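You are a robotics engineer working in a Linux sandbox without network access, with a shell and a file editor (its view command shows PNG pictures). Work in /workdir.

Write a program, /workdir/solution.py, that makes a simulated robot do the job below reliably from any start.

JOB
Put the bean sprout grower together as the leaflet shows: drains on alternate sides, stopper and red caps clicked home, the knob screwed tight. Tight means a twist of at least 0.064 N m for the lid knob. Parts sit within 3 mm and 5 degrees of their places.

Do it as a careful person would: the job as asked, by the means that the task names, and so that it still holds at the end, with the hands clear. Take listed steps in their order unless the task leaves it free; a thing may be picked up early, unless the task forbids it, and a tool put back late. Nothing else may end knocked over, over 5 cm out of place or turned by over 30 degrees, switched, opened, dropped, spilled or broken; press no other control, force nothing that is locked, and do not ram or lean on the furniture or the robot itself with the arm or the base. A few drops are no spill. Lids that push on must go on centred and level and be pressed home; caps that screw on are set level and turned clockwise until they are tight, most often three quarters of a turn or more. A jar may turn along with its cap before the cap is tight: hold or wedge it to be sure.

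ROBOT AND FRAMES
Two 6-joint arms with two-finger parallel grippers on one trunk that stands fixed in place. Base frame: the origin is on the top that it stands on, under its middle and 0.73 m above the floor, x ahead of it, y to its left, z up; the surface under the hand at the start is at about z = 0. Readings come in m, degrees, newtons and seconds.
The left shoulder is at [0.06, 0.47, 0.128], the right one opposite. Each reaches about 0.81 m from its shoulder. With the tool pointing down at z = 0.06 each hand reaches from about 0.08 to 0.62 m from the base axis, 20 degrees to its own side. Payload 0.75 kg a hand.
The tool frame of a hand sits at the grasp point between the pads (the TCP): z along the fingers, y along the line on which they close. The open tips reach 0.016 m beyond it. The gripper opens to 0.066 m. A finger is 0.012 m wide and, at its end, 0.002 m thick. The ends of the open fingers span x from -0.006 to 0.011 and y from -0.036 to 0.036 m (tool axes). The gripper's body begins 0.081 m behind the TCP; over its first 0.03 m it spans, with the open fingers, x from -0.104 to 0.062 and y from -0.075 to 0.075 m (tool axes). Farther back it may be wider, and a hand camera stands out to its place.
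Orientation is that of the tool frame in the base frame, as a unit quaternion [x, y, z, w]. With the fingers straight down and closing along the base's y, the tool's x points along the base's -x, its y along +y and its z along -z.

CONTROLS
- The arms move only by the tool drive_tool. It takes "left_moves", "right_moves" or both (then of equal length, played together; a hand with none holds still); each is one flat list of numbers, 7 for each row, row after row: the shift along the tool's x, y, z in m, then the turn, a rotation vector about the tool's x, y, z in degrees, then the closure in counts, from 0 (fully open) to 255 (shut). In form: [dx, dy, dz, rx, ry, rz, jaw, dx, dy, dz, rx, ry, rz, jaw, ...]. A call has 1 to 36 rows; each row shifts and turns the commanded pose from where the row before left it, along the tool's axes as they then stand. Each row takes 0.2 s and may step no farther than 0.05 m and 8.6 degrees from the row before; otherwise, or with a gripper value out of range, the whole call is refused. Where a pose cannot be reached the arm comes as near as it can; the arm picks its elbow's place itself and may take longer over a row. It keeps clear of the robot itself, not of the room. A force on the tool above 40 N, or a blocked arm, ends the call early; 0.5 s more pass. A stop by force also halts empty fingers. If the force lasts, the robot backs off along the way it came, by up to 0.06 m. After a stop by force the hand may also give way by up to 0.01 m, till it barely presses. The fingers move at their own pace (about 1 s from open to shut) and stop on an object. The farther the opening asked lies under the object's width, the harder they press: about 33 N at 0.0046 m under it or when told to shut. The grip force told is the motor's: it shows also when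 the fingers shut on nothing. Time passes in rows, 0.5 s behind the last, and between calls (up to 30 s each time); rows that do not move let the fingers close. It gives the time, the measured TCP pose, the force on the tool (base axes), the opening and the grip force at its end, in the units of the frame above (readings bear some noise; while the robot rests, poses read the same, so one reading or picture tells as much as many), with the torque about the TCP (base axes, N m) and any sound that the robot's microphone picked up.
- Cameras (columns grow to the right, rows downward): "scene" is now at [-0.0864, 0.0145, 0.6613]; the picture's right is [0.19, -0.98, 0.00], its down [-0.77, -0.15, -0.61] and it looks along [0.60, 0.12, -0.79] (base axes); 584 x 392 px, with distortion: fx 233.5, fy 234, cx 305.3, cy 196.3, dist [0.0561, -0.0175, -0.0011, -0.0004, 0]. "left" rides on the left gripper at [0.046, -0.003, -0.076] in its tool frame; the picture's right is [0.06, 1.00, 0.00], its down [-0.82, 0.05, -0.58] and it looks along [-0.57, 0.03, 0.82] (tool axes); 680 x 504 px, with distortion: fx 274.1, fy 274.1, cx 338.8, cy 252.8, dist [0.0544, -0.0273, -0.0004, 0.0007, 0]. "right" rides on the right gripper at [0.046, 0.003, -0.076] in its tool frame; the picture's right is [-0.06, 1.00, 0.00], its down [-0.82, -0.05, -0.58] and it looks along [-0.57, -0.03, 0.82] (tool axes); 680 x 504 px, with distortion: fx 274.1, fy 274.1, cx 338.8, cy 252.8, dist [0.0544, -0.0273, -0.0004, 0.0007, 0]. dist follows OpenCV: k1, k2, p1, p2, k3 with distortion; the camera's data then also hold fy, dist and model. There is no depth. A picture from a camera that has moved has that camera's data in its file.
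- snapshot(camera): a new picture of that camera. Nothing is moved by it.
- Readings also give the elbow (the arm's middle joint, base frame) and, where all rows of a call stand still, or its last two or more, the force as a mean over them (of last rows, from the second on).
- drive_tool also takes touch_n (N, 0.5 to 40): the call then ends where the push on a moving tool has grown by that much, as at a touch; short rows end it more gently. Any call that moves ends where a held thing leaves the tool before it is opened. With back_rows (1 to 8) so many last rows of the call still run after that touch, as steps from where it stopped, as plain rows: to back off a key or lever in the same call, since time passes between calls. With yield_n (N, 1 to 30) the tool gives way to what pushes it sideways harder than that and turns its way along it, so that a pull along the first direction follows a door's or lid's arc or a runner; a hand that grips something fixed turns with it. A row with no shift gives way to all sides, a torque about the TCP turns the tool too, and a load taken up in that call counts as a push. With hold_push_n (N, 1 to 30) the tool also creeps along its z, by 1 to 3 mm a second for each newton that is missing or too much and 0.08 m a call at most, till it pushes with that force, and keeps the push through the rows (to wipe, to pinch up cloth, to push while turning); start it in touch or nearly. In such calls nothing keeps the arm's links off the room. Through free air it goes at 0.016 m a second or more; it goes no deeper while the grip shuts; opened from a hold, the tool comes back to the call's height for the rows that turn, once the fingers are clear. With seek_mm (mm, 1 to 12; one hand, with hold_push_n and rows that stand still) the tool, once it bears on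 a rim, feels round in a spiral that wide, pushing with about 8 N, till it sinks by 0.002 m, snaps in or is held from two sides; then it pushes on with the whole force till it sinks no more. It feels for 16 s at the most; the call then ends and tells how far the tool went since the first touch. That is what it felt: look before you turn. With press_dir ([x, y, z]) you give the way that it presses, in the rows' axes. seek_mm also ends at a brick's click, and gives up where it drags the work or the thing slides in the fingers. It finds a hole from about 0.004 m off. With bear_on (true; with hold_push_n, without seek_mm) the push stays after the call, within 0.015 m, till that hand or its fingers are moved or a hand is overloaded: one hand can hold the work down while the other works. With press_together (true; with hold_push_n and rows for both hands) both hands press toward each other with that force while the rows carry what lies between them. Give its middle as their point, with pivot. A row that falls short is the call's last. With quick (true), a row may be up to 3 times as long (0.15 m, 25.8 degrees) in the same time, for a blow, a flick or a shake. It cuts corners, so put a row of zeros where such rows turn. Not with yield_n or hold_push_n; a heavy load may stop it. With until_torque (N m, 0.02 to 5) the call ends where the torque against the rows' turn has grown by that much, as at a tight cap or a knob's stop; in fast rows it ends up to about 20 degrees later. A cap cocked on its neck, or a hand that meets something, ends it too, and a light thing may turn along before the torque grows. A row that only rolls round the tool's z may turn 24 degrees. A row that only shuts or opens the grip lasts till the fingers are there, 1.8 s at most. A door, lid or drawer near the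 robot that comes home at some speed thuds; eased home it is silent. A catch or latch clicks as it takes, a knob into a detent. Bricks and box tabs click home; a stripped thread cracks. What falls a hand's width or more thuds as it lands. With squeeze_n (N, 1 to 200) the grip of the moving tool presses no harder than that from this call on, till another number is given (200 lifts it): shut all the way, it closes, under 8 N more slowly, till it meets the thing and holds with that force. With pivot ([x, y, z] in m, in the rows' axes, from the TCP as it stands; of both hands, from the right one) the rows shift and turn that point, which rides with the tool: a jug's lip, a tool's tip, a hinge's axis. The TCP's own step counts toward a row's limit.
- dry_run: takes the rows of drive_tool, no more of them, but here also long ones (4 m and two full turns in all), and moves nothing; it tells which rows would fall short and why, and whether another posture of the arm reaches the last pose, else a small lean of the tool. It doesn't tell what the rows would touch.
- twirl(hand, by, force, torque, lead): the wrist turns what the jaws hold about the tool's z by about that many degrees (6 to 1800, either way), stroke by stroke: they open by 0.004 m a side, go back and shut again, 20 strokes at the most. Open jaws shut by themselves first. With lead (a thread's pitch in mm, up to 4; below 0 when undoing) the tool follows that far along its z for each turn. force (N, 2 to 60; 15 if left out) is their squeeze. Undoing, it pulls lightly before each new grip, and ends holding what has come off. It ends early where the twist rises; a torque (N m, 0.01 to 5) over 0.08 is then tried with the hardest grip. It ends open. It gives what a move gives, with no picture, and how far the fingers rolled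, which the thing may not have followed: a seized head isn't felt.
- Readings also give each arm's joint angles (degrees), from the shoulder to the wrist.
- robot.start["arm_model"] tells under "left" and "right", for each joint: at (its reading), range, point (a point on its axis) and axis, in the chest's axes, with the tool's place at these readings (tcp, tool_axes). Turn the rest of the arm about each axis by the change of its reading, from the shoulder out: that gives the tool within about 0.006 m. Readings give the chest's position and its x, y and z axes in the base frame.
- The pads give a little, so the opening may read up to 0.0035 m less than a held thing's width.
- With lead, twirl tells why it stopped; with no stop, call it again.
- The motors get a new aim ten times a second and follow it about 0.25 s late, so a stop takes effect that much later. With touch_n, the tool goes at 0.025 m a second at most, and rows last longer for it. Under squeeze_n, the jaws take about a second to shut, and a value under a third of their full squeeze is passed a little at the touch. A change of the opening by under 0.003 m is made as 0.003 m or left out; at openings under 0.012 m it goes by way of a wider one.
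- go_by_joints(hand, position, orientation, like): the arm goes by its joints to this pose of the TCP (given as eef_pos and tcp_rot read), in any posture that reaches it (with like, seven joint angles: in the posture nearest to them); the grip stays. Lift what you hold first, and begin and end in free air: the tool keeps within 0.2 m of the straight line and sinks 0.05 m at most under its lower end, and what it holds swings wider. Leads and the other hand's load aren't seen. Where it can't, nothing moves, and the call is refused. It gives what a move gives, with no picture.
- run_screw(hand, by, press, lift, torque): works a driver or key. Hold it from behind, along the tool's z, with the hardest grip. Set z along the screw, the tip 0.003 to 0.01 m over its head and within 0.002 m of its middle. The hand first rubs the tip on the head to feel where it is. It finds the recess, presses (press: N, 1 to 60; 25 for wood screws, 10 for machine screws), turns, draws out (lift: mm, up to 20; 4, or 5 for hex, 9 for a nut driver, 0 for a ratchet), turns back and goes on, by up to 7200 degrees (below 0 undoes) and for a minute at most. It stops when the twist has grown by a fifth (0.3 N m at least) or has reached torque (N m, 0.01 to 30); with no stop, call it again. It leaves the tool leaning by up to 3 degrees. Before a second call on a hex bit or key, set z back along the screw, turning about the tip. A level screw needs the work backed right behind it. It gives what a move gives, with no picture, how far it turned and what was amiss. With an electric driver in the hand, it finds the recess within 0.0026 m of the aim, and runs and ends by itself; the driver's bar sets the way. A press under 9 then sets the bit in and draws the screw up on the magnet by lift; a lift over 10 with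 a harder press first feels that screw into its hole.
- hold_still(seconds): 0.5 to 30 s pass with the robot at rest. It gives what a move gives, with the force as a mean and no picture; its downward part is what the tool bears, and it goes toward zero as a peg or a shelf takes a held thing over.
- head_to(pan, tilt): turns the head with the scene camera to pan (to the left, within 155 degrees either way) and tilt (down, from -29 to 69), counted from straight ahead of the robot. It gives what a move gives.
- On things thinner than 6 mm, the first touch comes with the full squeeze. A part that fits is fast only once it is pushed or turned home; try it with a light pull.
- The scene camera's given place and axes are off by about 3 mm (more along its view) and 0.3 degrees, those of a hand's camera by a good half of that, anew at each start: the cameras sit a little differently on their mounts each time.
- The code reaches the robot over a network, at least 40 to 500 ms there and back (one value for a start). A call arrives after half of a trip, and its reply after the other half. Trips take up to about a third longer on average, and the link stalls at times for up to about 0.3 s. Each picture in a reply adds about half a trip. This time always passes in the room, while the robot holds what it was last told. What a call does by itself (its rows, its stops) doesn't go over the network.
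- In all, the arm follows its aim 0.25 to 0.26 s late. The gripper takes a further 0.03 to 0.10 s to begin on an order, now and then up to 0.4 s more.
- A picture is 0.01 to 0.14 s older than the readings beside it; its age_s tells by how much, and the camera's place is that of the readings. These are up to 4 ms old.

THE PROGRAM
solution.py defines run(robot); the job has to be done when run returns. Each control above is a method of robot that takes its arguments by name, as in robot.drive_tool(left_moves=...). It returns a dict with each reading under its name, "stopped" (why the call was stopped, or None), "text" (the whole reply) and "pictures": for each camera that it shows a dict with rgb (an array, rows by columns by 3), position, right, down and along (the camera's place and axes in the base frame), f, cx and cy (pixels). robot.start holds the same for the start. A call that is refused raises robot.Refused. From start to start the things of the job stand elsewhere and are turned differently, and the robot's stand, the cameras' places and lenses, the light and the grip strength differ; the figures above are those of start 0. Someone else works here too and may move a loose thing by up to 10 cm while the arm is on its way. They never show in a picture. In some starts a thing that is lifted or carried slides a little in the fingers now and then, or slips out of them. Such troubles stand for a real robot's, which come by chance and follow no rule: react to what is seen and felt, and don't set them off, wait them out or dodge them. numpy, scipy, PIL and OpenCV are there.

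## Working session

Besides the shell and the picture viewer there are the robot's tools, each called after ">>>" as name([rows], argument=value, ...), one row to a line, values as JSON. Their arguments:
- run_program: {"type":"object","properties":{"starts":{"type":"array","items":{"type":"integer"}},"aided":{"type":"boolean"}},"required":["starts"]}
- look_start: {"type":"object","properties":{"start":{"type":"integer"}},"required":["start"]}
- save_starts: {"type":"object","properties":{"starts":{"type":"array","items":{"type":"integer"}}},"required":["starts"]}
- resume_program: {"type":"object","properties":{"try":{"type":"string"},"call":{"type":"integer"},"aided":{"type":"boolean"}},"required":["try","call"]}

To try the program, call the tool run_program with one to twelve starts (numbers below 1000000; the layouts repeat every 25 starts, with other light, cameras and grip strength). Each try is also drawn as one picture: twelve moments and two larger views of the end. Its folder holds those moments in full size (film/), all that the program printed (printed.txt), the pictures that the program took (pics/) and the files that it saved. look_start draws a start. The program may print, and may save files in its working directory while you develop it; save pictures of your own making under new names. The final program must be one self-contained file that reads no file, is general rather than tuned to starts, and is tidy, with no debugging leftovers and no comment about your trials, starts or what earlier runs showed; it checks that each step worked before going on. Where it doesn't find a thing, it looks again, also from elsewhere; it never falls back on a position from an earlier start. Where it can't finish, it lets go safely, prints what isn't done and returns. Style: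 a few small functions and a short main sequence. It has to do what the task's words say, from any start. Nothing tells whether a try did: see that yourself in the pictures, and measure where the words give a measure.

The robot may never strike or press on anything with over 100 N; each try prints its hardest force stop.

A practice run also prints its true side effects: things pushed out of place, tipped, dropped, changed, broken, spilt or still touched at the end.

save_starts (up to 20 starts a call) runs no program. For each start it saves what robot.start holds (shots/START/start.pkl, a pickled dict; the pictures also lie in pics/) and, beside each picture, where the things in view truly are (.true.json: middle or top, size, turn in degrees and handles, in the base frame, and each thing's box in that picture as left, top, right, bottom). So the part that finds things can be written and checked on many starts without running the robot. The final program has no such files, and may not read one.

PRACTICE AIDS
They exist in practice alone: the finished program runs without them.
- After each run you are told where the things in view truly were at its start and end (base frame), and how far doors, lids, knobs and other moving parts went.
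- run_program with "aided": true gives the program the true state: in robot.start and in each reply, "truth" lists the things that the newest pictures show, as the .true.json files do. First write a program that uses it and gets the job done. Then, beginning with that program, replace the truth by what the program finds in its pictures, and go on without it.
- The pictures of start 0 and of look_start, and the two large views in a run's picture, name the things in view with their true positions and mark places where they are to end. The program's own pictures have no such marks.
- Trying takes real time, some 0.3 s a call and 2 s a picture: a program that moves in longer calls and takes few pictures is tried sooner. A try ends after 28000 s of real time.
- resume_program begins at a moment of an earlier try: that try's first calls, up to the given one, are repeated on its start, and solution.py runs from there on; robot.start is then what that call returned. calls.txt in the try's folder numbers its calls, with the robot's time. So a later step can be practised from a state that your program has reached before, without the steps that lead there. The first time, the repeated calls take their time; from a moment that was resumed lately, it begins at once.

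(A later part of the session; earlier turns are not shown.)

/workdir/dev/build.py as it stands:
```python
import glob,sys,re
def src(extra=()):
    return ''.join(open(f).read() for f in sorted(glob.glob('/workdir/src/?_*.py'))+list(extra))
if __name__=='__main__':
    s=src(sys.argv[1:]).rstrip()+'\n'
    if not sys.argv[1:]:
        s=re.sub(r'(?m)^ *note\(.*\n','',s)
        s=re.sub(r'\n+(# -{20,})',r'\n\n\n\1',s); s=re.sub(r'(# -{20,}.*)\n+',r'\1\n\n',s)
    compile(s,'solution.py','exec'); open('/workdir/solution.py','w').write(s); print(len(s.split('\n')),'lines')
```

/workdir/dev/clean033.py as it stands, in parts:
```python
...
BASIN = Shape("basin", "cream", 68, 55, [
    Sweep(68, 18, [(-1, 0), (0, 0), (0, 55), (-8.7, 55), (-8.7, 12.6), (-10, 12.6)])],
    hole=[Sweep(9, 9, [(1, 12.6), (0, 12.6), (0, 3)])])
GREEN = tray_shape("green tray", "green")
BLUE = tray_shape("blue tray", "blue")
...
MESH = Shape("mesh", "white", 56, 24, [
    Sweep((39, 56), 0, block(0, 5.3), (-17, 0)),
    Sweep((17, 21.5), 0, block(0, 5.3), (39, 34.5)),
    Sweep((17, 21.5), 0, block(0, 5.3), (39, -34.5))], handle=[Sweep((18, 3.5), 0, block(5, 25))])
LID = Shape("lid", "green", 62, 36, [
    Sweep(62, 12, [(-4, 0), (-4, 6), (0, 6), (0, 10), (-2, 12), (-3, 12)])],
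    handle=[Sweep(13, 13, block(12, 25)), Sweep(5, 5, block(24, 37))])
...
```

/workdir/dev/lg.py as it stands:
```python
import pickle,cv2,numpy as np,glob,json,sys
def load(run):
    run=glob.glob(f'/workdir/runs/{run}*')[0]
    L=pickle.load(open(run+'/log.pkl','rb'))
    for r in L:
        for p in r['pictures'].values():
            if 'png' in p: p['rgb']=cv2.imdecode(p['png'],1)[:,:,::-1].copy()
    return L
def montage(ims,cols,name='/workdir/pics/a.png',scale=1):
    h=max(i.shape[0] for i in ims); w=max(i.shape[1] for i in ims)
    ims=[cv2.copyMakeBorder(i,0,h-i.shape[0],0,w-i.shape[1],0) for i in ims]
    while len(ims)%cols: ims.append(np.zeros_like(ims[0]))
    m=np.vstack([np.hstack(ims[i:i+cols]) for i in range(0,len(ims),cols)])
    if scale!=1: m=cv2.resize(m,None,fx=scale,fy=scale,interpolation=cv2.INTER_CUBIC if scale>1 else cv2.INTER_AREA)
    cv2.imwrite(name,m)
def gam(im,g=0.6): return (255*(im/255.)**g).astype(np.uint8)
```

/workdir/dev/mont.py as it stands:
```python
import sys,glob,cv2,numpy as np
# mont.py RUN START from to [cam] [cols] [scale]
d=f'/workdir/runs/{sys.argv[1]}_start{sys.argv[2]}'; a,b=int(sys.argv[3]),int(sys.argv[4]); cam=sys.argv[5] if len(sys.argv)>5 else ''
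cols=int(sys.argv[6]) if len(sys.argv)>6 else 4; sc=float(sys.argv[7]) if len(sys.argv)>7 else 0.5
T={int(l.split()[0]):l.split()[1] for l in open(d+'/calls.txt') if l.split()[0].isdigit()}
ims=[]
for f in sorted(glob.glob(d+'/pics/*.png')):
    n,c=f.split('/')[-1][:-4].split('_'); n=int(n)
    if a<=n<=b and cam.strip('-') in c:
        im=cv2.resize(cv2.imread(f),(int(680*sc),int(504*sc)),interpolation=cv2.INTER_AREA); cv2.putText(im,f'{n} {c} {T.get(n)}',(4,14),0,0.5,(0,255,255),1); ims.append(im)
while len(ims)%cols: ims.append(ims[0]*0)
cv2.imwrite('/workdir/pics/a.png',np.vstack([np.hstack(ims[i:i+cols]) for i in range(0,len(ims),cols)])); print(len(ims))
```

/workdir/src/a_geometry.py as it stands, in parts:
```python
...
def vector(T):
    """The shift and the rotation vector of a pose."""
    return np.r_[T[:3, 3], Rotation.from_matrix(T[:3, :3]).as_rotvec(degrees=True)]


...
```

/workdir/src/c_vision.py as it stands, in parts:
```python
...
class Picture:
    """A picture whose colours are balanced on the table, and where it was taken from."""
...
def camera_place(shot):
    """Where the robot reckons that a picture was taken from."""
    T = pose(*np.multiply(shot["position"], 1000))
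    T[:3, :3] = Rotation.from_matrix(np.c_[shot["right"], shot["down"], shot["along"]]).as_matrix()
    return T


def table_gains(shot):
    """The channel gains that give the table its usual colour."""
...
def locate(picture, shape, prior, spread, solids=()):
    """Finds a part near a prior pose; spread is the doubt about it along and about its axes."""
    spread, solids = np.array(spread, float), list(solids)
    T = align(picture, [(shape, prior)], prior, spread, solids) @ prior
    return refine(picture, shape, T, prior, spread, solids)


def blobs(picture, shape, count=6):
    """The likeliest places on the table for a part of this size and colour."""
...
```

View /workdir/runs/033_start341/film.png

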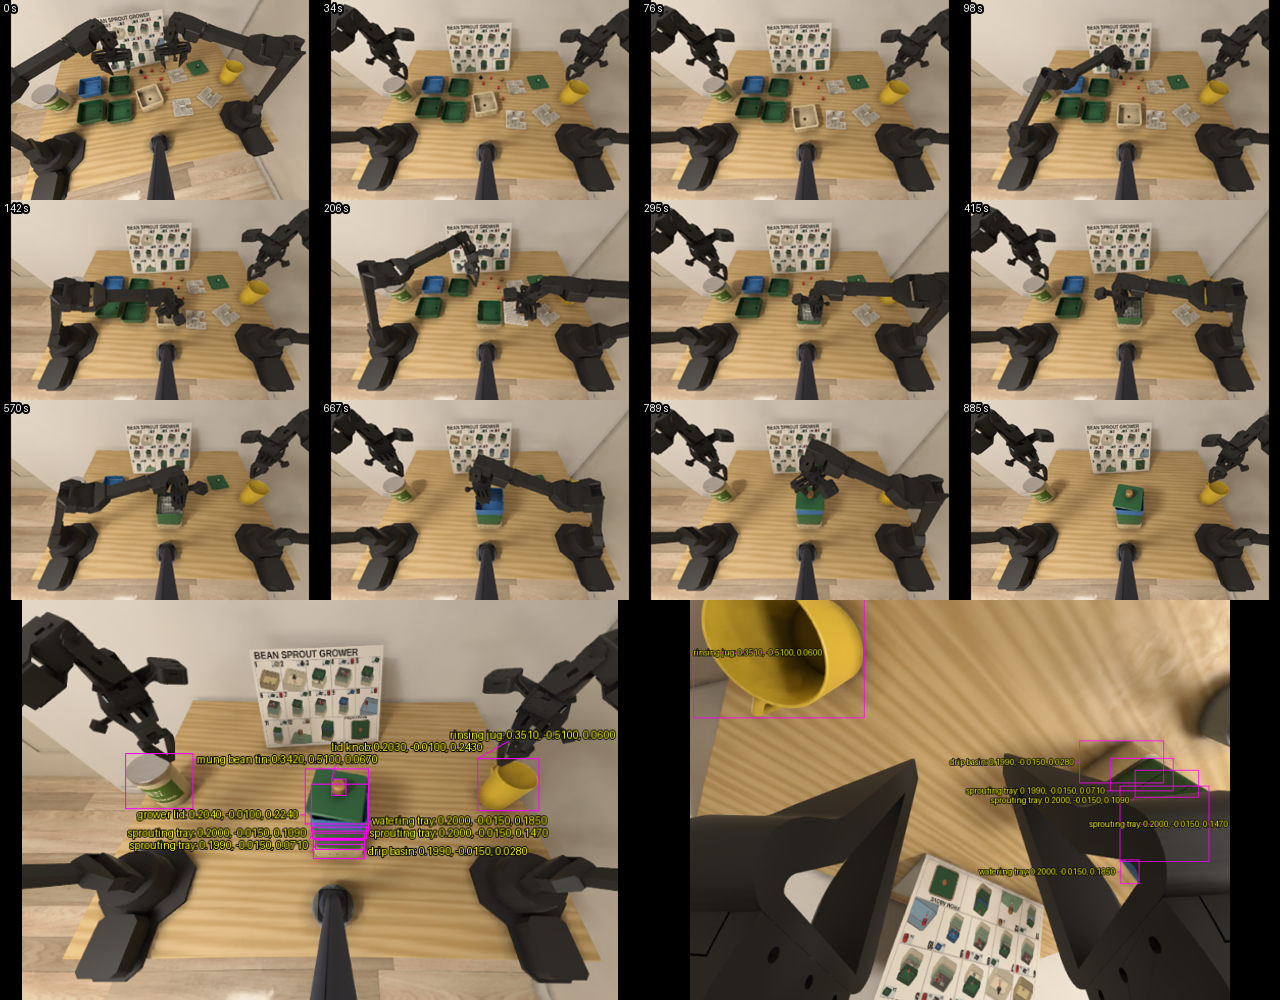

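```bash
cd /workdir/dev; python3 build.py logger.py m.py; cat m.py; tail -70 ../runs/033_start341/calls.txt | awk '{printf "%s:%s ", $1,$2}'; ls ../runs/033_start341/pics | tail -8
```

```text
1758 lines
run=dev(run)
430:731.8 431:737.1 432:737.3 433:739.7 434:739.9 435:741.2 436:742.4 437:743.5 438:744.7 439:745.8 440:748.3 441:749.9 442:751.0 443:753.4 444:754.9 445:756.0 446:758.7 447:760.1 448:761.0 449:763.0 450:764.5 451:765.7 452:766.8 453:767.9 454:769.1 455:770.2 456:778.1 457:779.1 458:780.7 459:788.8 460:789.8 461:790.9 462:792.0 463:793.2 464:794.3 465:795.4 466:803.4 467:804.5 468:806.5 469:814.4 470:815.4 471:816.5 472:817.6 473:818.8 474:819.9 475:821.0 476:825.4 477:832.3 478:833.3 479:835.2 480:843.2 481:844.1 482:845.2 483:846.4 484:847.5 485:851.9 486:857.8 487:858.7 488:860.7 489:867.2 490:868.4 491:869.5 492:870.6 493:871.8 494:872.9 495:874.4 496:875.4 497:877.3 498:879.1 499:884.5 468_left.json
468_left.png
471_right.json
471_right.png
480_right.json
480_right.png
482_right.json
482_right.png
```

>>> run_program(starts=[336,341,343], aided=true)

```text
start 336: the program ran to its end; ended at 825 s after 502 calls; force stops 0; side effects: none; picture: runs/034_start336/film.png
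truly, at the start (base frame, m): drip basin middle [0.244, -0.008, 0.028], turned -91.0 degrees; sprouting tray middle [0.19, 0.155, 0.022], turned -102.0 degrees; seed mesh middle [0.231, -0.169, 0.012], turned -113.0 degrees; sprouting tray middle [0.239, 0.348, 0.022], turned -67.0 degrees; seed mesh middle [0.222, -0.35, 0.012], turned -103.0 degrees; sprouting tray middle [0.397, 0.181, 0.022], turned -91.0 degrees; seed mesh middle [0.394, -0.152, 0.012], turned -93.0 degrees; watering tray middle [0.509, 0.332, 0.022], turned -90.0 degrees; grower lid middle [0.406, -0.323, 0.018], turned -85.0 degrees; basin stopper middle [0.448, 0.051, 0.017], turned -91.0 degrees; siphon cap middle [0.459, -0.014, 0.012], turned -68.0 degrees; siphon cap middle [0.339, -0.053, 0.012], turned -82.0 degrees; siphon cap middle [0.382, -0.055, 0.012], turned -77.0 degrees; siphon cap middle [0.46, -0.064, 0.012], turned -73.0 degrees; lid knob middle [0.357, 0.046, 0.013], turned -121.0 degrees; sprout grower leaflet middle [0.649, -0.059, 0.133], turned -81.0 degrees
truly, at the end (base frame, m): drip basin middle [0.206, -0.009, 0.028], turned -89.0 degrees; sprouting tray middle [0.206, -0.008, 0.071], turned -89.0 degrees; sprouting tray middle [0.206, -0.008, 0.109], turned 91.0 degrees; sprouting tray middle [0.206, -0.007, 0.147], turned -89.0 degrees; watering tray middle [0.206, -0.007, 0.185], turned 91.0 degrees; grower lid middle [0.206, -0.006, 0.219], turned -89.0 degrees; lid knob middle [0.206, -0.006, 0.238], turned -151.0 degrees; mung bean tin middle [0.342, 0.51, 0.067], turned -90.0 degrees; rinsing jug middle [0.351, -0.51, 0.06], turned -90.0 degrees
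Trying again: the cap does not go on.
Trying again: the left arm has not got there.
The grower is put together.

start 341: the program ran to its end; ended at 832 s after 459 calls; force stops 0; side effects: none; picture: runs/034_start341/film.png
truly, at the start (base frame, m): drip basin middle [0.277, 0.012, 0.028], turned -79.0 degrees; sprouting tray middle [0.224, 0.187, 0.022], turned -91.0 degrees; seed mesh middle [0.187, -0.17, 0.012], turned -95.0 degrees; sprouting tray middle [0.253, 0.338, 0.022], turned -89.0 degrees; seed mesh middle [0.221, -0.352, 0.012], turned -57.0 degrees; sprouting tray middle [0.405, 0.183, 0.022], turned -94.0 degrees; seed mesh middle [0.429, -0.199, 0.012], turned -84.0 degrees; watering tray middle [0.427, 0.356, 0.022], turned -87.0 degrees; grower lid middle [0.469, -0.357, 0.018], turned -81.0 degrees; basin stopper middle [0.504, 0.043, 0.017], turned -96.0 degrees; siphon cap middle [0.453, 0.024, 0.012], turned -78.0 degrees; siphon cap middle [0.417, -0.08, 0.012], turned -103.0 degrees; siphon cap middle [0.326, -0.105, 0.012], turned -120.0 degrees; siphon cap middle [0.503, -0.03, 0.012], turned -114.0 degrees; lid knob middle [0.491, -0.106, 0.013], turned -88.0 degrees; sprout grower leaflet middle [0.663, 0.048, 0.133], turned -85.0 degrees
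truly, at the end (base frame, m): drip basin middle [0.201, -0.018, 0.028], turned -89.0 degrees; sprouting tray middle [0.201, -0.018, 0.071], turned -90.0 degrees; sprouting tray middle [0.201, -0.018, 0.147], turned -91.0 degrees; sprouting tray middle [0.201, -0.018, 0.109], turned 90.0 degrees; watering tray middle [0.201, -0.017, 0.185], turned 89.0 degrees; grower lid middle [0.201, -0.017, 0.219], turned -90.0 degrees; lid knob middle [0.201, -0.017, 0.238], turned -17.0 degrees; mung bean tin middle [0.342, 0.51, 0.067], turned -90.0 degrees; rinsing jug middle [0.351, -0.51, 0.06], turned -90.0 degrees
The grower is put together.

start 343: the program ran to its end; ended at 819 s after 470 calls; force stops 0; side effects: none; picture: runs/034_start343/film.png
truly, at the start (base frame, m): drip basin middle [0.306, 0.018, 0.028], turned -90.0 degrees; sprouting tray middle [0.124, 0.153, 0.022], turned -70.0 degrees; seed mesh middle [0.151, -0.047, 0.012], turned -92.0 degrees; sprouting tray middle [0.243, 0.326, 0.022], turned -103.0 degrees; seed mesh middle [0.206, -0.24, 0.012], turned -107.0 degrees; sprouting tray middle [0.403, 0.181, 0.022], turned -89.0 degrees; seed mesh middle [0.367, -0.164, 0.012], turned -83.0 degrees; watering tray middle [0.408, 0.363, 0.022], turned -95.0 degrees; grower lid middle [0.409, -0.357, 0.018], turned -103.0 degrees; basin stopper middle [0.453, 0.083, 0.017], turned -86.0 degrees; siphon cap middle [0.309, 0.158, 0.012], turned -97.0 degrees; siphon cap middle [0.405, 0.076, 0.012], turned -107.0 degrees; siphon cap middle [0.404, -0.005, 0.012], turned -62.0 degrees; siphon cap middle [0.435, -0.045, 0.012], turned -76.0 degrees; lid knob middle [0.452, 0.003, 0.013], turned -77.0 degrees; sprout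 grower leaflet middle [0.626, -0.063, 0.133], turned -98.0 degrees
truly, at the end (base frame, m): drip basin middle [0.205, -0.019, 0.028], turned -88.0 degrees; sprouting tray middle [0.206, -0.019, 0.071], turned -89.0 degrees; sprouting tray middle [0.206, -0.018, 0.147], turned -89.0 degrees; sprouting tray middle [0.206, -0.019, 0.109], turned 91.0 degrees; watering tray middle [0.206, -0.018, 0.185], turned 91.0 degrees; grower lid middle [0.206, -0.017, 0.219], turned -89.0 degrees; lid knob middle [0.206, -0.017, 0.238], turned -90.0 degrees; mung bean tin middle [0.342, 0.51, 0.067], turned -90.0 degrees; rinsing jug middle [0.351, -0.51, 0.06], turned -90.0 degrees
The grower is put together.
```

```bash
cd /workdir/dev; cp -r ../src src_bak9; python3 mont.py 033 343 285 330 - 4 0.5; awk '$1>=280{printf "%s:%s:%s ", $1,$2,substr($4,1,4)}' ../runs/033_start343/calls.txt; ls ../runs/033_start343/pics | grep png | head -30 | tr '\n' ' '
```

```text
8
280:502.4:snap 281:504.6:driv 282:504.8:snap 283:506.2:driv 284:507.3:driv 285:508.5:driv 286:509.6:driv 287:511.3:driv 288:512.9:driv 289:514.2:driv 290:515.3:driv 291:516.5:driv 292:518.6:driv 293:520.1:driv 294:521.2:driv 295:522.4:driv 296:523.5:driv 297:524.6:driv 298:527.1:driv 299:528.6:driv 300:529.8:driv 301:530.9:driv 302:532.0:driv 303:533.1:driv 304:534.2:driv 305:535.4:driv 306:536.3:driv 307:537.4:driv 308:539.2:driv 309:542.1:driv 310:545.8:driv 311:546.0:snap 312:550.0:driv 313:550.3:snap 314:553.2:driv 315:553.4:snap 316:557.4:driv 317:559.9:driv 318:560.1:snap 319:564.2:driv 320:566.8:driv 321:567.0:snap 322:571.4:driv 323:574.4:driv 324:574.6:snap 325:578.6:driv 326:581.0:driv 327:581.2:snap 328:584.8:driv 000_left.png 000_right.png 000_scene.png 005_scene.png 008_left.png 010_left.png 013_left.png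 016_left.png 020_right.png 023_right.png 026_right.png 028_right.png 033_right.png 045_right.png 047_right.png 050_right.png 065_right.png 081_left.png 091_left.png 094_left.png 102_left.png 104_left.png 129_left.png 132_left.png 139_left.png 142_right.png 144_right.png 150_right.png 153_right.png 156_right.png 
```

View /workdir/pics/a.png

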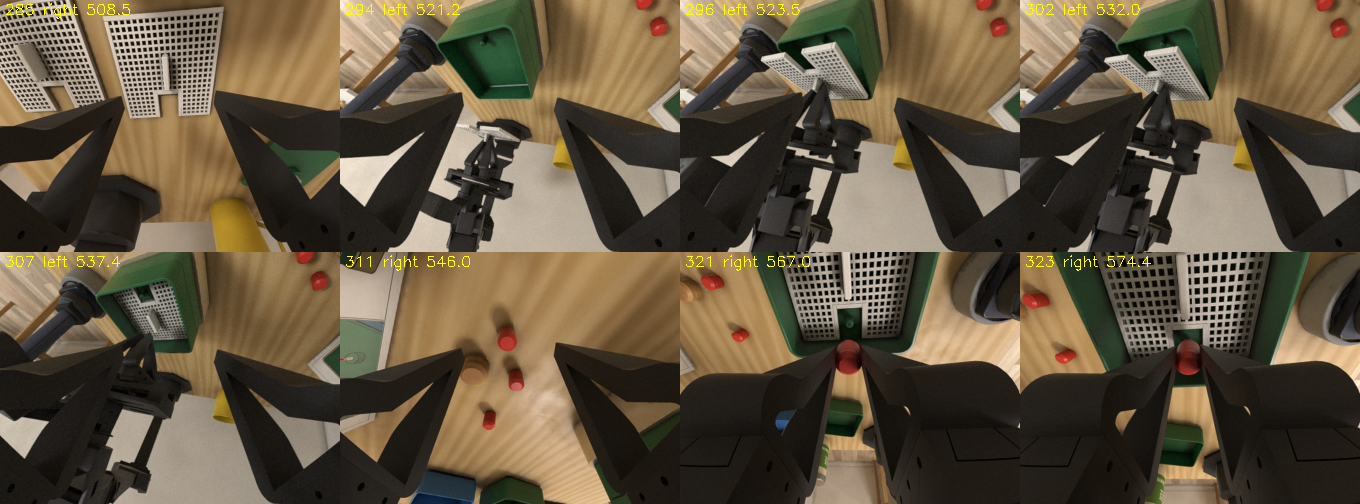

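```bash
cd /workdir/dev; ls ../runs/033_start343/pics | grep png | tail -14 | tr '\n' ' '; python3 mont.py 033 343 324 400 - 4 0.5; cat ../runs/033_start343/pics/311_right.json | head -c 600
```

```text
294_left.png 296_left.png 302_left.png 307_left.png 311_right.png 321_right.png 323_right.png 354_left.png 356_scene.png 358_right.png 361_right.png 364_right.png 367_right.png 371_right.png 8
{"position": [0.4541, -0.083, 0.1441], "right": [-0.8861, -0.4633, -0.0131], "down": [-0.3917, 0.7335, 0.5554], "along": [-0.2477, 0.4972, -0.8315], "f": 274.1, "cx": 338.8, "cy": 252.8, "fy": 274.1, "dist": [0.0544, -0.0273, -0.0004, 0.0007, 0], "model": "radial", "age_s": 0.037}
```

View /workdir/pics/a.png

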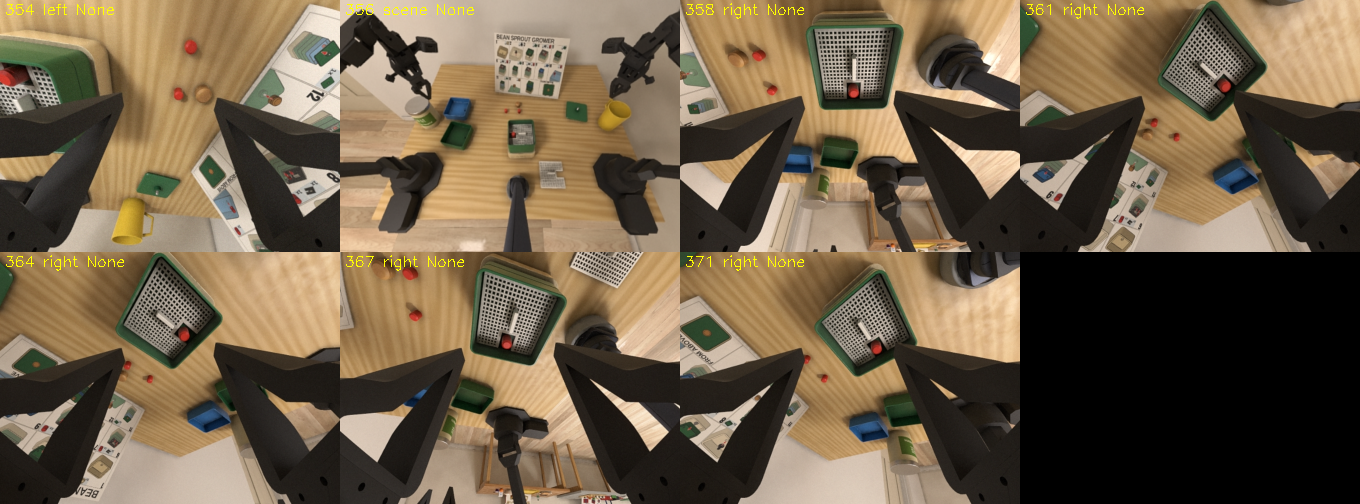

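View /workdir/runs/033_start343/pics/005_scene.png

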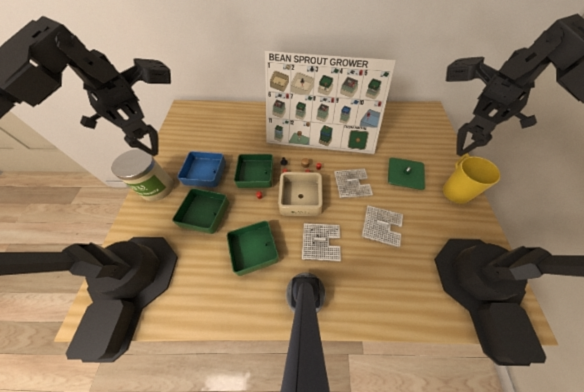

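```bash
cd /workdir; cat src/c_vision.py; cat dev/fake.py | head -60
```

```text
# ---------------------------------------------------------------- vision


TABLE_RGB = np.array([0.70, 0.55, 0.36], np.float32)
TINTS = {"white": lambda r, g, b: np.minimum(r, b),
         "cream": lambda r, g, b: np.minimum(r, b),
         "green": lambda r, g, b: 2.5 * np.maximum(g - np.maximum(0.9 * r, b), -0.03),
         "blue": lambda r, g, b: 2 * np.maximum(b - np.maximum(0.8 * r, 0.9 * g), -0.05),
         "red": lambda r, g, b: np.maximum(r - 1.3 * g, -0.03),
         "wood": lambda r, g, b: np.maximum(6 * (r - 1.1 * g - 0.26 * b) / (r + g + b + 0.2), -0.1),
         "black": lambda r, g, b: 2 * np.maximum(b - 0.8 * r - 0.25 * g, -0.19)}
HUES = {"white": lambda r, g, b: (b > 0.62 * r) & (r > 0.95 * g) & (r > 0.33),
        "cream": lambda r, g, b: (b > 0.565 * r) & (b < 0.8 * r) & (r > g) & (r > 0.3),
        "green": lambda r, g, b: (g > 1.1 * r) & (g > 1.15 * b),
        "blue": lambda r, g, b: (b > 1.2 * r) & (b > 1.1 * g) & (b > 0.1),
        "red": lambda r, g, b: (r > 1.75 * g) & (r > 0.2),
        "wood": lambda r, g, b: (r > 1.36 * g) & (r < 1.7 * g) & (r > 0.25),
        "black": lambda r, g, b: (g < 0.27) & (b > (0.35 + 1.5 * g) * r) & (b < 1.35 * r) & (r > 0.9 * g)}


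class Picture:
    """A picture whose colours are balanced on the table, and where it was taken from."""

    def __init__(self, shot, place, gains):
        self.shot, self.place = shot, place
        self.rgb = shot["rgb"].astype(np.float32) / 255 * gains
        self.smooth = cv2.GaussianBlur(self.rgb, (0, 0), 0.7)
        self.size = np.array(self.rgb.shape[1::-1])
        self.tints = {}

    def project(self, P):
        """The pixels of points given in the camera's frame."""
        shot = self.shot
        z = np.maximum(P[..., 2], 1)
        x, y = P[..., 0] / z, P[..., 1] / z
        k1, k2, p1, p2 = shot["dist"][:4]
        r = np.minimum(x * x + y * y, 2.6)
        d = 1 + k1 * r + k2 * r * r
        return np.stack([shot["f"] * (x * d + 2 * p1 * x * y + p2 * (r + 2 * x * x)) + shot["cx"],
                         shot["fy"] * (y * d + p1 * (r + 2 * y * y) + 2 * p2 * x * y) + shot["cy"]], -1)

    def pixels(self, P):
        return self.project(carry(inv(self.place), P))

    def shows(self, uv, margin=4):
        return ((uv > margin) & (uv < self.size - 1 - margin)).all(-1)

    def tint(self, colour, closing=1):
        """An image that is high where a colour is well lit, with holes up to a size closed."""
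        if (colour, closing) not in self.tints:
            image = TINTS[colour](*cv2.split(self.smooth))
            disc = cv2.getStructuringElement(cv2.MORPH_ELLIPSE, (closing, closing))
            self.tints[colour, closing] = cv2.morphologyEx(image, cv2.MORPH_CLOSE, disc)
        return self.tints[colour, closing]

    def has(self, colour, uv):
        """Whether the pixels are of a colour."""
        return HUES[colour](*np.moveaxis(sample(self.smooth, uv), -1, 0))


def sample(image, uv):
    flat = uv.reshape(-1, uv.shape[-2], 2).astype(np.float32)
    values = cv2.remap(image, flat, None, cv2.INTER_LINEAR, borderMode=cv2.BORDER_REPLICATE)
    return values.reshape(uv.shape[:-1] + image.shape[2:])


def camera_place(shot):
    """Where the robot reckons that a picture was taken from."""
    T = pose(*np.multiply(shot["position"], 1000))
    T[:3, :3] = Rotation.from_matrix(np.c_[shot["right"], shot["down"], shot["along"]]).as_matrix()
    return T


def table_gains(shot):
    """The channel gains that give the table its usual colour."""
    picture = Picture(shot, camera_place(shot), 1)
    uv = picture.pixels(np.mgrid[80:500:6, -400:400:6, 0:1].reshape(3, -1).T)
    rgb = sample(picture.rgb, uv[picture.shows(uv)]) + 0.01
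    wooden = (rgb[:, 0] > 1.25 * rgb[:, 2]) & (rgb[:, 0] > rgb[:, 1]) & (rgb[:, 0] < 1.7 * rgb[:, 1])
    return TABLE_RGB / np.median(rgb[wooden], axis=0)


def hidden(points, eye, solids):
    """Which points have one of the (shape, pose) solids between them and the eye."""
    length = norm(eye - points, axis=1)
    way = (eye - points) / length[:, None]
    hit = np.zeros(len(points), bool)
    for shape, T in solids:
        nearest, reach = ((T[:3, 3] - points) * way).sum(1), shape.reach
        near = (norm(np.cross(T[:3, 3] - points, way), axis=1) < reach) & (nearest > -reach) & ~hit
        if near.any():
            steps = np.maximum(nearest[near] - reach, 1.5)[:, None] + np.arange(0, 2 * reach, 2.5)
            steps = np.minimum(steps, length[near, None] - 10)
            path = points[near, None] + way[near, None] * steps[..., None]
            hit[near] = shape.inside(carry(inv(T), path)).any(1)
    return hit


def seen_edges(picture, shape, T, solids):
    """A part's edge points in view, their pixels' normals toward its lit side and the outer ones."""
    eye, view = picture.place[:3, 3], inv(picture.place) @ T
    own_eye = carry(inv(T), eye)
    rows = shape.edges(own_eye)
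    points, tangent, inward, rank = rows[:, :3], rows[:, 3:6], rows[:, 6:9], rows[:, 9]
    uv = picture.project(carry(view, points))
    along = picture.project(carry(view, points + 0.1 * tangent)) - uv
    normal = np.c_[along[:, 1], -along[:, 0]] / (norm(along, axis=1)[:, None] + 1e-9)
    normal *= np.sign(((picture.project(carry(view, points + 0.1 * inward)) - uv) * normal).sum(1))[:, None]
    keep = picture.shows(uv) & (carry(view, points)[:, 2] > 30)
    keep &= (rank == 2) | (shape.rim * scale_at(picture, T) > 3.5 - 1.2 * rank)
    keep[keep] = ~hidden(carry(T, (points - 0.3 * inward)[keep]), eye, [(shape, T)] + solids)
    if shape is STOPPER:
        beside = points - inward
        beyond = beside + 50 * (beside - own_eye) / norm(beside - own_eye, axis=1)[:, None]
        keep &= ~hidden(beyond, own_eye, [(shape, np.eye(4))])
    return points[keep], normal[keep], rank[keep] == 2


def scale_at(picture, T):
    """Pixels per mm at a pose."""
    return picture.shot["f"] / max((inv(picture.place) @ T)[2, 3], 40)


def tint_for(picture, shape, T):
    closing = 2 * int(4.5 * scale_at(picture, T) + 0.5) + 1 if shape is MESH else 1
    return picture.tint(shape.colour, closing)


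def shifted(points, steps):
    """The points under each of many poses, given as vectors."""
    turns = Rotation.from_rotvec(steps[:, 3:], degrees=True).as_matrix()
    return points @ turns.transpose(0, 2, 1) + steps[:, None, :3]


def contrast(image, uv, normal, width):
    """How clearly the image steps up across each point, from -1 to 1."""
    if width > 1.5:
        image = cv2.blur(image, (2 * int(width * 0.7) + 1,) * 2)
    step = sample(image, uv + width * normal) - sample(image, uv - width * normal)
    if image.ndim == 3:
        step = norm(step, axis=-1)
    return step / (abs(step) + 0.1)


def anneal(score, spread, reach):
    """The best of random steps within a spread, drawn ever closer; reach is their size in pixels."""
    random = np.random.default_rng(0)
    best, size = np.zeros((1, 6)), 1.0
    while True:
        steps = best[random.integers(len(best), size=500)] + size * random.normal(size=(500, 6))
        steps = np.r_[best, steps]
        values = score(steps * spread, max(1.5, 0.6 * size * reach)) - 0.002 * (steps ** 2).sum(1)
        best = steps[np.argsort(-values)[:12]]
        size *= 0.6
        if size * reach < 0.6:
            return best[0] * spread


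def align(picture, parts, frame, spread, solids):
    """The move, within a spread about a frame, that lays the parts' outlines on the picture's."""
    outlines, reach = [], 0
    for shape, T in parts:
        points, normal, outer = seen_edges(picture, shape, T, solids)
        if outer.sum() >= 10:
            points = carry(inv(frame) @ T, points)
            outlines.append((tint_for(picture, shape, T), points, normal))
            if shape is not MESH:
                outlines.append((picture.smooth, points, normal))
            lever = np.radians(max(spread[3:])) * norm(points, axis=1).mean()
            reach = max(reach, scale_at(picture, T) * max(*spread[:3], lever))
    if not outlines:
        return np.eye(4)
    view = inv(picture.place) @ frame

    def score(steps, width):
        values = []
        for image, points, normal in outlines:
            use = slice(None, None, 1 + len(points) * len(outlines) // 150)
            uv = picture.project(carry(view, shifted(points[use], steps)))
            values.append(contrast(image, uv, normal[use], width))
        return np.hstack(values).mean(1)

    return frame @ pose(*anneal(score, spread, reach)) @ inv(frame)


def slopes_across(image, uv, normal, reach):
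    """The image's slope along each normal, every half pixel within a reach."""
    line = uv[:, None] + np.arange(-reach - 1, reach + 1.01, 0.5)[:, None] * normal[:, None]
    along = np.c_[-normal[:, 1], normal[:, 0]][:, None]
    values = sum(sample(image, line + k * along) for k in (-1, 0, 1)) / 3
    return values[:, 2:] - values[:, :-2]


def find_steps(picture, shape, T, edges, reach, sharp=False):
    """How far along its normal each edge point finds its step in the picture, and how strong that is."""
    points, normal, _ = edges
    uv = picture.pixels(carry(T, points))
    if sharp and shape is not MESH:
        slope = norm(slopes_across(picture.smooth, uv, normal, reach), axis=2)
    else:
        slope = slopes_across(tint_for(picture, shape, T), uv, normal, reach)
    d = np.arange(-reach, reach + 0.01, 0.5)
    a, b, c = slope[:, :-2], slope[:, 1:-1], slope[:, 2:]
    peaks = b * (b >= a) * (b > c) * np.exp(-0.5 * (d / reach) ** 2)
    i, k = np.arange(len(uv)), peaks.argmax(1)
    bend = np.minimum(a - 2 * b + c, -1e-6)
    return d[k] + 0.25 * np.clip((a - c) / bend, -2, 2)[i, k], peaks[i, k]


class Fit:
    """A part's pose as a picture shows it.

    share is the part of its edges in view that agree, count their number, and score how well
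    edges and colour together bear it out."""

    def __init__(self, T, cov, share=0.0, count=0, score=0.0):
        self.T, self.cov, self.share, self.count, self.score = T, cov, share, count, score


def refine(picture, shape, T, prior, spread, solids):
    """Fits a part's edges to a fraction of a pixel, starting at T and keeping near the prior."""
    pull = np.diag(np.r_[spread, 0.2] ** -2.0)
    for k, reach in enumerate((max(3, 1.5 * scale_at(picture, T)), 2, 2, 1.5, 1.5)):
        if k in (0, 2):
            edges = points, normal, outer = seen_edges(picture, shape, T, solids)
        if outer.sum() < 10:
            return Fit(prior, np.diag(spread ** 2))
        offset, strength = find_steps(picture, shape, T, edges, reach, sharp=k > 1)
        uv = picture.project(carry(inv(picture.place) @ T, shifted(points, 0.01 * np.eye(7, 6, -1))))
        slopes = np.c_[((uv[1:] - uv[0]) * normal).sum(2).T * 100, np.ones(len(points))]
        trust = np.clip(strength / 0.04, 0, 1) ** 2 / 0.6 ** 2
        away, step = np.r_[vector(inv(prior) @ T), 0], np.zeros(7)
        for _ in range(5):
            weighted = slopes.T * trust / (1 + ((offset - slopes @ step) / (0.4 * reach)) ** 2) ** 2
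            step = np.linalg.solve(weighted @ slopes + pull, weighted @ offset - pull @ away)
        T = T @ pose(*step[:6])
    crisp = (abs(offset) < 0.8) & (strength > 0.04)
    offset, strength = find_steps(picture, shape, T, edges, 1.5)
    agree = (abs(offset) < 1.2) & (strength > 0.012) | crisp & (shape is not MESH)
    uv, normal = picture.pixels(carry(T, points[outer])), normal[outer]
    score = (agree.mean() * contrast(tint_for(picture, shape, T), uv, normal, 1.5).mean()
             * picture.has(shape.colour, uv + normal * max(2, 2 * scale_at(picture, T))).mean())
    return Fit(T, inv(weighted @ slopes + pull)[:6, :6], agree.mean(), agree.sum(), score)


def locate(picture, shape, prior, spread, solids=()):
    """Finds a part near a prior pose; spread is the doubt about it along and about its axes."""
    spread, solids = np.array(spread, float), list(solids)
    T = align(picture, [(shape, prior)], prior, spread, solids) @ prior
    return refine(picture, shape, T, prior, spread, solids)


def blobs(picture, shape, count=6):
    """The likeliest places on the table for a part of this size and colour."""
    step, half = (2 if shape.round else 4), shape.half
    grid = np.moveaxis(np.mgrid[-20:600:step, -600:600:step, 0:1][..., 0], 0, -1) + [0, 0, shape.waist]
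    uv = picture.pixels(grid)
    top_view = (picture.has(shape.colour, uv) & picture.shows(uv)).astype(np.float32)
    x, y = np.mgrid[-28:29, -28:29] * step
    yaws, scores = np.radians(np.arange(0, 90, 90 if shape.round else 10)), []
    for c, s in zip(np.cos(yaws), np.sin(yaws)):
        out = (np.hypot(x, y) if shape.round else np.maximum(abs(c * x + s * y), abs(c * y - s * x))) - half
        inner, outer = (out > -25) & (out < 0), (out > 6) & (out < 18)
        scores.append(cv2.filter2D(top_view, -1, inner / inner.sum() - outer / outer.sum()))
    best = np.max(scores, axis=0)
    for _ in range(count):
        i, j = np.unravel_index(best.argmax(), best.shape)
        if best[i, j] > 0.2:
            yield pose(*grid[i, j, :2], rz=np.degrees(yaws[np.argmax([score[i, j] for score in scores])]))
        best[norm(grid - grid[i, j], axis=2) < 1.3 * half + 4] = 0


def search(picture, shape, solids):
    """All parts of a kind that the picture shows standing on the table, the clearest first."""
    spread = (4, 4, 0.7, 0.3, 0.3, 0.1) if shape.round else (8, 8, 2, 0.3, 0.3, 6)
    turns = (0, 90, 180, 270) if shape is MESH else (0,)
    fits = [max((locate(picture, shape, T @ pose(rz=turn), spread, solids) for turn in turns),
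                key=lambda fit: fit.score) for T in blobs(picture, shape)]
    clear = [fit for fit in fits if fit.score > 0.22 and fit.count > (30 if shape.round else 60)]
    return sorted(clear, key=lambda fit: -fit.score)


def pipe_turn(picture, shape, T, solids):
    """The quarter turn that brings a tray's x axis onto its drain pipe, if one spot stands out."""
    grey = np.log(picture.smooth.sum(2) + 0.15)
    detail = abs(grey - cv2.GaussianBlur(grey, (0, 0), max(1.5, 2 * scale_at(picture, T))))
    marks = {}
    for turn in (0, 90, 180, 270):
        pipe = T @ pose(rz=turn) @ pose(PIPE_X)
        top = carry(pipe, np.mgrid[-4:5, -4:5, 21:25:3].reshape(3, -1).T)
        room = carry(pipe, np.mgrid[-7:8:7, -7:8:7, 21:22].reshape(3, -1).T)
        if not hidden(room, picture.place[:3, 3], [(shape, T)] + solids).any():
            marks[turn] = sample(detail, picture.pixels(top)).mean()
    note("  pipe marks", {k: int(v * 1000) for k, v in marks.items()})
    ranked = sorted(marks, key=marks.get, reverse=True)
    if len(ranked) > 2 and marks[ranked[0]] > max(0.035, 1.6 * marks[ranked[1]]):
        return ranked[0]
    return None
"""kinematic dry run: perfect perception, reports path costs and views"""
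from vis import *
import vis
class R:
    def __init__(s,st): s.start=st; s.n=0; s.Refused=KeyError
def trial(n,verbose=False,shake=None):
    st=start(n); b=Bench(R(st)); b.parts=[Part(s,T) for s,T in alltru(n)]; b.map_clutter()
    out=[]; rows=[0]; cur=['']
    vis.LOG=[{'left_contact_force':0,'right_contact_force':0,'left_ft_torque':0,'right_ft_torque':0}]
    def note(*a):
        if verbose: print(*a)
        if a[0]=='=====': cur[0]=a[1][0].upper(); out.append('|'+cur[0])
        if a[0]=='  TROUBLE' or a[0]=='  shift' or a[0]=='  look' and float(a[2])>8: out.append(' '.join(map(str,a)))
        if a[0]=='spot': out.append('spot(%d,%d,%d)'%tuple(a[1][[0,1,5]]))
        if a[0]=='plan' and (a[1]>30 or a[6]>16): out.append('plan%s%.0f/%.0f'%(a[2][0],a[1],a[6]))
        if a[0]=='  travel' and float(a[3].split()[1])>8: out.append('trav%s%s'%(a[1][0],a[3].split()[1]))
    vis.note=note
    def send(arm,cmds,**o):
        rows[0]+=len(cmds)+3
        for c in cmds:
            if (c<np.array([-175,-104,14,-175,-105,-175])).any() or (c>np.array([175,70,178,175,126,175])).any(): out.append('LIMIT%s'%c.round()); break
        arm.command=cmds[-1]; arm.joints=cmds[-1].copy(); arm.width=arm.opening if arm.opening>0 else arm.bite
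        return {'text':'','left_finger_force':30,'right_finger_force':30}
    Arm.send=send
    def follow(arm,path,learn=True,**o): return send(arm,path)
    Arm.follow=follow
    def push(arm,d): arm.snapped=True
    Arm.push=push; Arm.ease=lambda a:None
    tw=[0]
    def twist(arm,a,s):
        tw[0]+=a; send(arm,[arm.joints+a*WRIST[2]]); return tw[0]>1080
    Arm.twist=twist
    def picture(cam,shot=None):
        arm=b.left if cam.name=='left' else b.right
        p=Picture.__new__(Picture); p.shot=st['pictures'][cam.name]; p.place=arm.tool@cam.mount; p.size=np.array([680,504]); rows[0]+=3; return p
    HandCamera.picture=picture
    def find(bench,pic,part,prior,spread):
        c=len(seen_edges(pic,part.shape,prior,bench.solids(part))[0]); part.T=prior
        for a in b.arms: a.bite=BITES[part.shape][1] if a.load is None else a.bite
        if verbose: print('   see',part.shape.name,c)
        if c<(35 if part.shape.round else 50): out.append('see%s%d'%(part.shape.name[0],c))
        return True
    vis.find=find; vis.pipe_turn=lambda *a:0
    t0=time.process_time()
    try:
        for a in b.arms: a.bite=0; a.band*=0; b.park(a)
        b.clutter=b.clutter+[mk(b,n)]
        assemble(b)
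        for a in b.arms: b.park(a)
    except (Trouble,Stuck) as t: out.append('TROUBLE '+str(t))
    print(n,*out,'rows %d cpu %.0fs'%(rows[0],time.process_time()-t0),flush=True)
def mk(b,n):
    # stand-in for the second overview: the start picture with the hands' region cleared
    pic,d=b.clutter[0]; mask=np.uint8(d==0)
    things=json.load(open(f'/workdir/shots/{n}/pics/000_scene.true.json'))['things']; keep=np.zeros_like(mask)
    for t in things:
        if t['name'] not in NAMES:
            l,u,r,v=[int(x) for x in t['box']]; keep[max(u,0):v,max(l,0):r]=1
    inner=np.zeros_like(mask); cv2.fillConvexPoly(inner,cv2.convexHull(np.int32(pic.pixels(np.array([(x,y,0) for x in(170,750) for y in(-520,520)],float)))),1)
    mask[(inner>0)&(keep==0)]=0
```

```bash
cd /workdir/dev; cat vis.py | head -40; cat > /tmp/o343.py <<'E'
import sys; sys.path.insert(0,'/workdir/dev')
import os; os.chdir('/workdir/dev')
from vis import *
d='/workdir/runs/033_start343/pics/'
def shot(f):
    s=json.load(open(d+f+'.json')); s['rgb']=cv2.imread(d+f+'.png')[:,:,::-1].copy(); return s
s0=shot('000_scene'); g=table_gains(s0)
for f in('005_scene','356_scene'):
    s=shot(f); p=Picture(s,camera_place(s),g)
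    for sh in (BASIN,LID,BLUE,MESH,GREEN):
        print(f,sh.name)
        for T in blobs(p,sh):
            fit=locate(p,sh,T,(8,8,2,.3,.3,6),[]); print('   ',vector(T).round(),vector(fit.T).round(),'%.2f %d %.2f'%(fit.share,fit.count,fit.score))
E
python3 /tmp/o343.py
```

```text
from lg import *
import build, time
exec(compile(build.src(),'sol','exec'))
np.set_printoptions(precision=2,suppress=True,linewidth=170)
NAMES={'drip basin':BASIN,'sprouting tray':GREEN,'watering tray':BLUE,'seed mesh':MESH,'grower lid':LID,'siphon cap':CAP,'lid knob':KNOB,'basin stopper':STOPPER}
def truth(things):
    return [(NAMES[t['name']],pose(t['centre'][0]*1e3,t['centre'][1]*1e3,t['foot_top_z'][0]*1e3,rz=t['yaw'])) for t in things if t['name'] in NAMES]
def start(n): return pickle.load(open(f'/workdir/shots/{n}/start.pkl','rb'))
def tru(n,c='scene'): return truth(json.load(open(f'/workdir/shots/{n}/pics/000_{c}.true.json'))['things'])
def alltru(n):
    out=[]
    for c in('scene','left','right'):
        for s,T in tru(n,c):
            if not any(s is s2 and apart(T,T2)<3 for s2,T2 in out): out.append((s,T))
    return out
def show(pic,items,solids=(),scale=2,tint=None,box=None):
    base=np.clip(pic.rgb[:,:,::-1],0,1)**0.75 if tint is None else np.dstack([np.clip(pic.tint(*tint)*0.8+0.4,0,1)]*3)
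    im=cv2.resize((base*255).astype(np.uint8),None,fx=scale,fy=scale,interpolation=cv2.INTER_CUBIC)
    for s,T in items:
        P,N,o=seen_edges(pic,s,T,[x for x in solids if not(x[0] is s and norm((x[1]-T)[:3,3])<25)])
        if len(P)==0: continue
        uv=pic.pixels(carry(T,P)); off,st=find_steps(pic,s,T,(P,N,o),1.5,True)
        for u,a,b in zip(uv,off,st):
            cv2.circle(im,tuple(np.round(((u+.5)*scale-.5)*8).astype(int).tolist()),9,(255,0,255) if abs(a)<.6 and b>.012 else (0,255,255),-1,cv2.LINE_AA,3)
    if box is not None: im=im[max(0,int(box[1]*scale)):int(box[3]*scale),max(0,int(box[0]*scale)):int(box[2]*scale)]
    return im
def crop(pic,s,T,items=None,solids=(),size=360,tint=None,rad=None):
    c=pic.pixels(carry(T,np.array([0,0,s.height/2]))); r=(rad or s.half*1.5+8)*scale_at(pic,T); k=size/(2*r)
    big=show(pic,[(s,T)] if items is None else items,solids,scale=min(k,6),tint=tint); k0=min(k,6)
    M=np.array([[k/k0,0,size/2-(c[0]+.5)*k],[0,k/k0,size/2-(c[1]+.5)*k]])
    return cv2.warpAffine(big,M,(size,size))
def txt(im,t,y=16): cv2.putText(im,t,(3,y),0,0.5,(0,0,0),3); cv2.putText(im,t,(3,y),0,0.5,(255,255,255),1); return im
class Fake:
    def __init__(s,start): s.start=start
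def own(cam,pic,w=66): return [(Fingers(w),pic.place@inv(cam.mount))]
def replay(run):
    L=load(run); out=[]; last={}
    for i,r in enumerate(L):
        for k in('left_grip_width','right_grip_width'):
            if k in r: last[k]=r[k]*1000
005_scene basin
    [324.  20.   0.   0.   0.   0.] [312.  18.  -2.   0.  -0.  -1.] 0.99 188 0.66
    [588.  88.   0.   0.   0.  80.] [605.  87.   1.  -0.   0.  94.] 0.44 72 0.03
    [ 352. -160.    0.    0.    0.    0.] [ 380. -153.    1.    0.    0.   -1.] 0.47 101 0.03
    [ -20. -572.    0.    0.    0.    0.] [  -7. -567.    0.    0.    0.   -9.] 0.13 25 0.00
    [-20. 596.   0.   0.   0.  40.] [-26. 615.   0.   0.   0.  39.] 0.29 56 0.04
    [ 188. -224.    0.    0.    0.   70.] [ 165. -238.   -0.    0.    0.   73.] 0.48 102 0.04
005_scene lid
    [140. 156.   0.   0.   0.  20.] [143. 161.   0.  -0.   0.  20.] 0.92 101 0.51
    [264. 336.   0.   0.   0.  80.] [268. 343.  -0.  -0.   0.  77.] 0.91 100 0.35
    [ 412. -356.    0.    0.    0.   80.] [ 411. -356.   -1.   -0.   -0.   76.] 0.99 109 0.74
    [428. 188.   0.   0.   0.   0.] [437. 190.   0.  -0.   0.   1.] 0.89 98 0.39
    [ 596. -176.    0.    0.    0.    0.] [ 578. -177.   -1.   -0.   -0.   -8.] 0.60 66 0.02
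    [344. 176.   0.   0.   0.  10.] [352. 184.   1.   0.   0.  -1.] 0.35 38 0.03
005_scene blue tray
    [416. 364.   0.   0.   0.   0.] [414. 359.  -2.  -0.   0.  -4.] 1.00 126 0.53
005_scene mesh
    [156. -44.   0.   0.   0.   0.] [156. -46.  -0.   0.   0.  -3.] 0.83 102 0.44
    [ 372. -164.    0.    0.    0.    0.] [ 372. -164.    0.    0.    0.    6.] 0.92 109 0.51
    [ 208. -240.    0.    0.    0.   70.] [ 210. -240.   -0.    0.   -0.   73.] 0.82 100 0.43
    [320.   0.   0.   0.   0.   0.] [314.   3.  -0.   0.   0.  -4.] 0.46 56 0.08
    [592. 104.   0.   0.   0.   0.] [609. 106.   1.   0.  -0.   6.] 0.50 61 0.16
    [596.  24.   0.   0.   0.   0.] [604.  36.   1.   0.   0.  -8.] 0.50 61 0.13
005_scene green tray
    [132. 152.   0.   0.   0.  20.] [130. 151.  -2.   0.   0.  20.] 0.97 123 0.51
    [252. 324.   0.   0.   0.  80.] [245. 322.  -1.   0.  -0.  78.] 0.75 94 0.19
    [408. 180.   0.   0.   0.   0.] [407. 178.  -1.   0.   0.   1.] 0.75 94 0.39
    [ 396. -348.    0.    0.    0.   80.] [ 409. -355.   -0.   -0.    0.   77.] 0.46 58 0.07
    [ 596. -196.    0.    0.    0.   40.] [ 593. -200.   -0.    0.    0.   39.] 0.44 55 0.00
    [588. -32.   0.   0.   0.  70.] [589. -27.   0.  -0.   0.  67.] 0.52 66 0.02
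356_scene basin
    [588.  84.   0.   0.   0.  80.] [605.  87.   0.  -0.   0.  95.] 0.52 84 0.05
    [ -20. -572.    0.    0.    0.    0.] [ -24. -566.   -0.   -0.    0.   10.] 0.22 37 0.01
    [-20. 596.   0.   0.   0.  40.] [-27. 615.   0.   0.   0.  39.] 0.28 54 0.04
    [ 548. -184.    0.    0.    0.    0.] [ 534. -175.   -1.   -0.    0.   10.] 0.57 92 0.08
    [ 200. -568.    0.    0.    0.    0.] [ 218. -564.    1.    0.    0.  -14.] 0.27 58 0.02
    [  56. -160.    0.    0.    0.    0.] [  42. -173.   -0.    0.   -0.    0.] 0.33 70 0.01
356_scene lid
    [264. 336.   0.   0.   0.  80.] [268. 343.  -0.  -0.   0.  77.] 0.95 105 0.35
    [ 412. -356.    0.    0.    0.   80.] [ 411. -356.   -1.   -0.   -0.   77.] 1.00 110 0.75
    [ 596. -176.    0.    0.    0.    0.] [ 578. -177.   -1.   -0.   -0.   -8.] 0.60 66 0.02
    [144. -20.   0.   0.   0.   0.] [141. -17.   1.  -0.  -0.   2.] 0.40 44 0.04
    [232. -12.   0.   0.   0.  10.] [225.  -9.  -0.   0.   0.   5.] 0.55 60 0.04
    [388. -16.   0.   0.   0.   0.] [389. -25.   1.  -0.  -0.   3.] 0.47 52 0.03
356_scene blue tray
    [416. 364.   0.   0.   0.   0.] [414. 359.  -2.  -0.   0.  -4.] 1.00 126 0.53
356_scene mesh
    [  68. -164.    0.    0.    0.    0.] [  70. -161.   -0.    0.   -0.   -0.] 0.83 102 0.44
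    [268. -32.   0.   0.   0.   0.] [267. -24.  -0.   0.  -0.   1.] 0.81 99 0.38
    [592. 104.   0.   0.   0.   0.] [609. 105.   1.   0.  -0.   6.] 0.50 61 0.16
    [596.  24.   0.   0.   0.   0.] [604.  36.   1.   0.   0.  -8.] 0.51 62 0.13
    [592. -64.   0.   0.   0.  80.] [591. -72.  -0.  -0.   0.  82.] 0.30 36 0.03
    [428. 596.   0.   0.   0.  40.] [420. 603.   0.   0.  -0.  29.] 0.29 33 0.05
356_scene green tray
    [252. 324.   0.   0.   0.  80.] [246. 322.  -1.   0.   0.  78.] 0.75 95 0.21
    [ 396. -348.    0.    0.    0.   80.] [ 409. -356.    0.   -0.    0.   77.] 0.46 58 0.07
    [ 596. -196.    0.    0.    0.   40.] [ 593. -200.   -0.    0.    0.   39.] 0.42 53 0.00
    [136. -16.   0.   0.   0.   0.] [127. -17.  -0.  -0.  -0.   2.] 0.34 43 0.02
    [224. -16.   0.   0.   0.   0.] [225. -14.   1.  -0.   0.   2.] 0.71 89 0.06
    [376. -16.   0.   0.   0.   0.] [386.  -2.   1.   0.   0.   3.] 0.34 43 0.02
```

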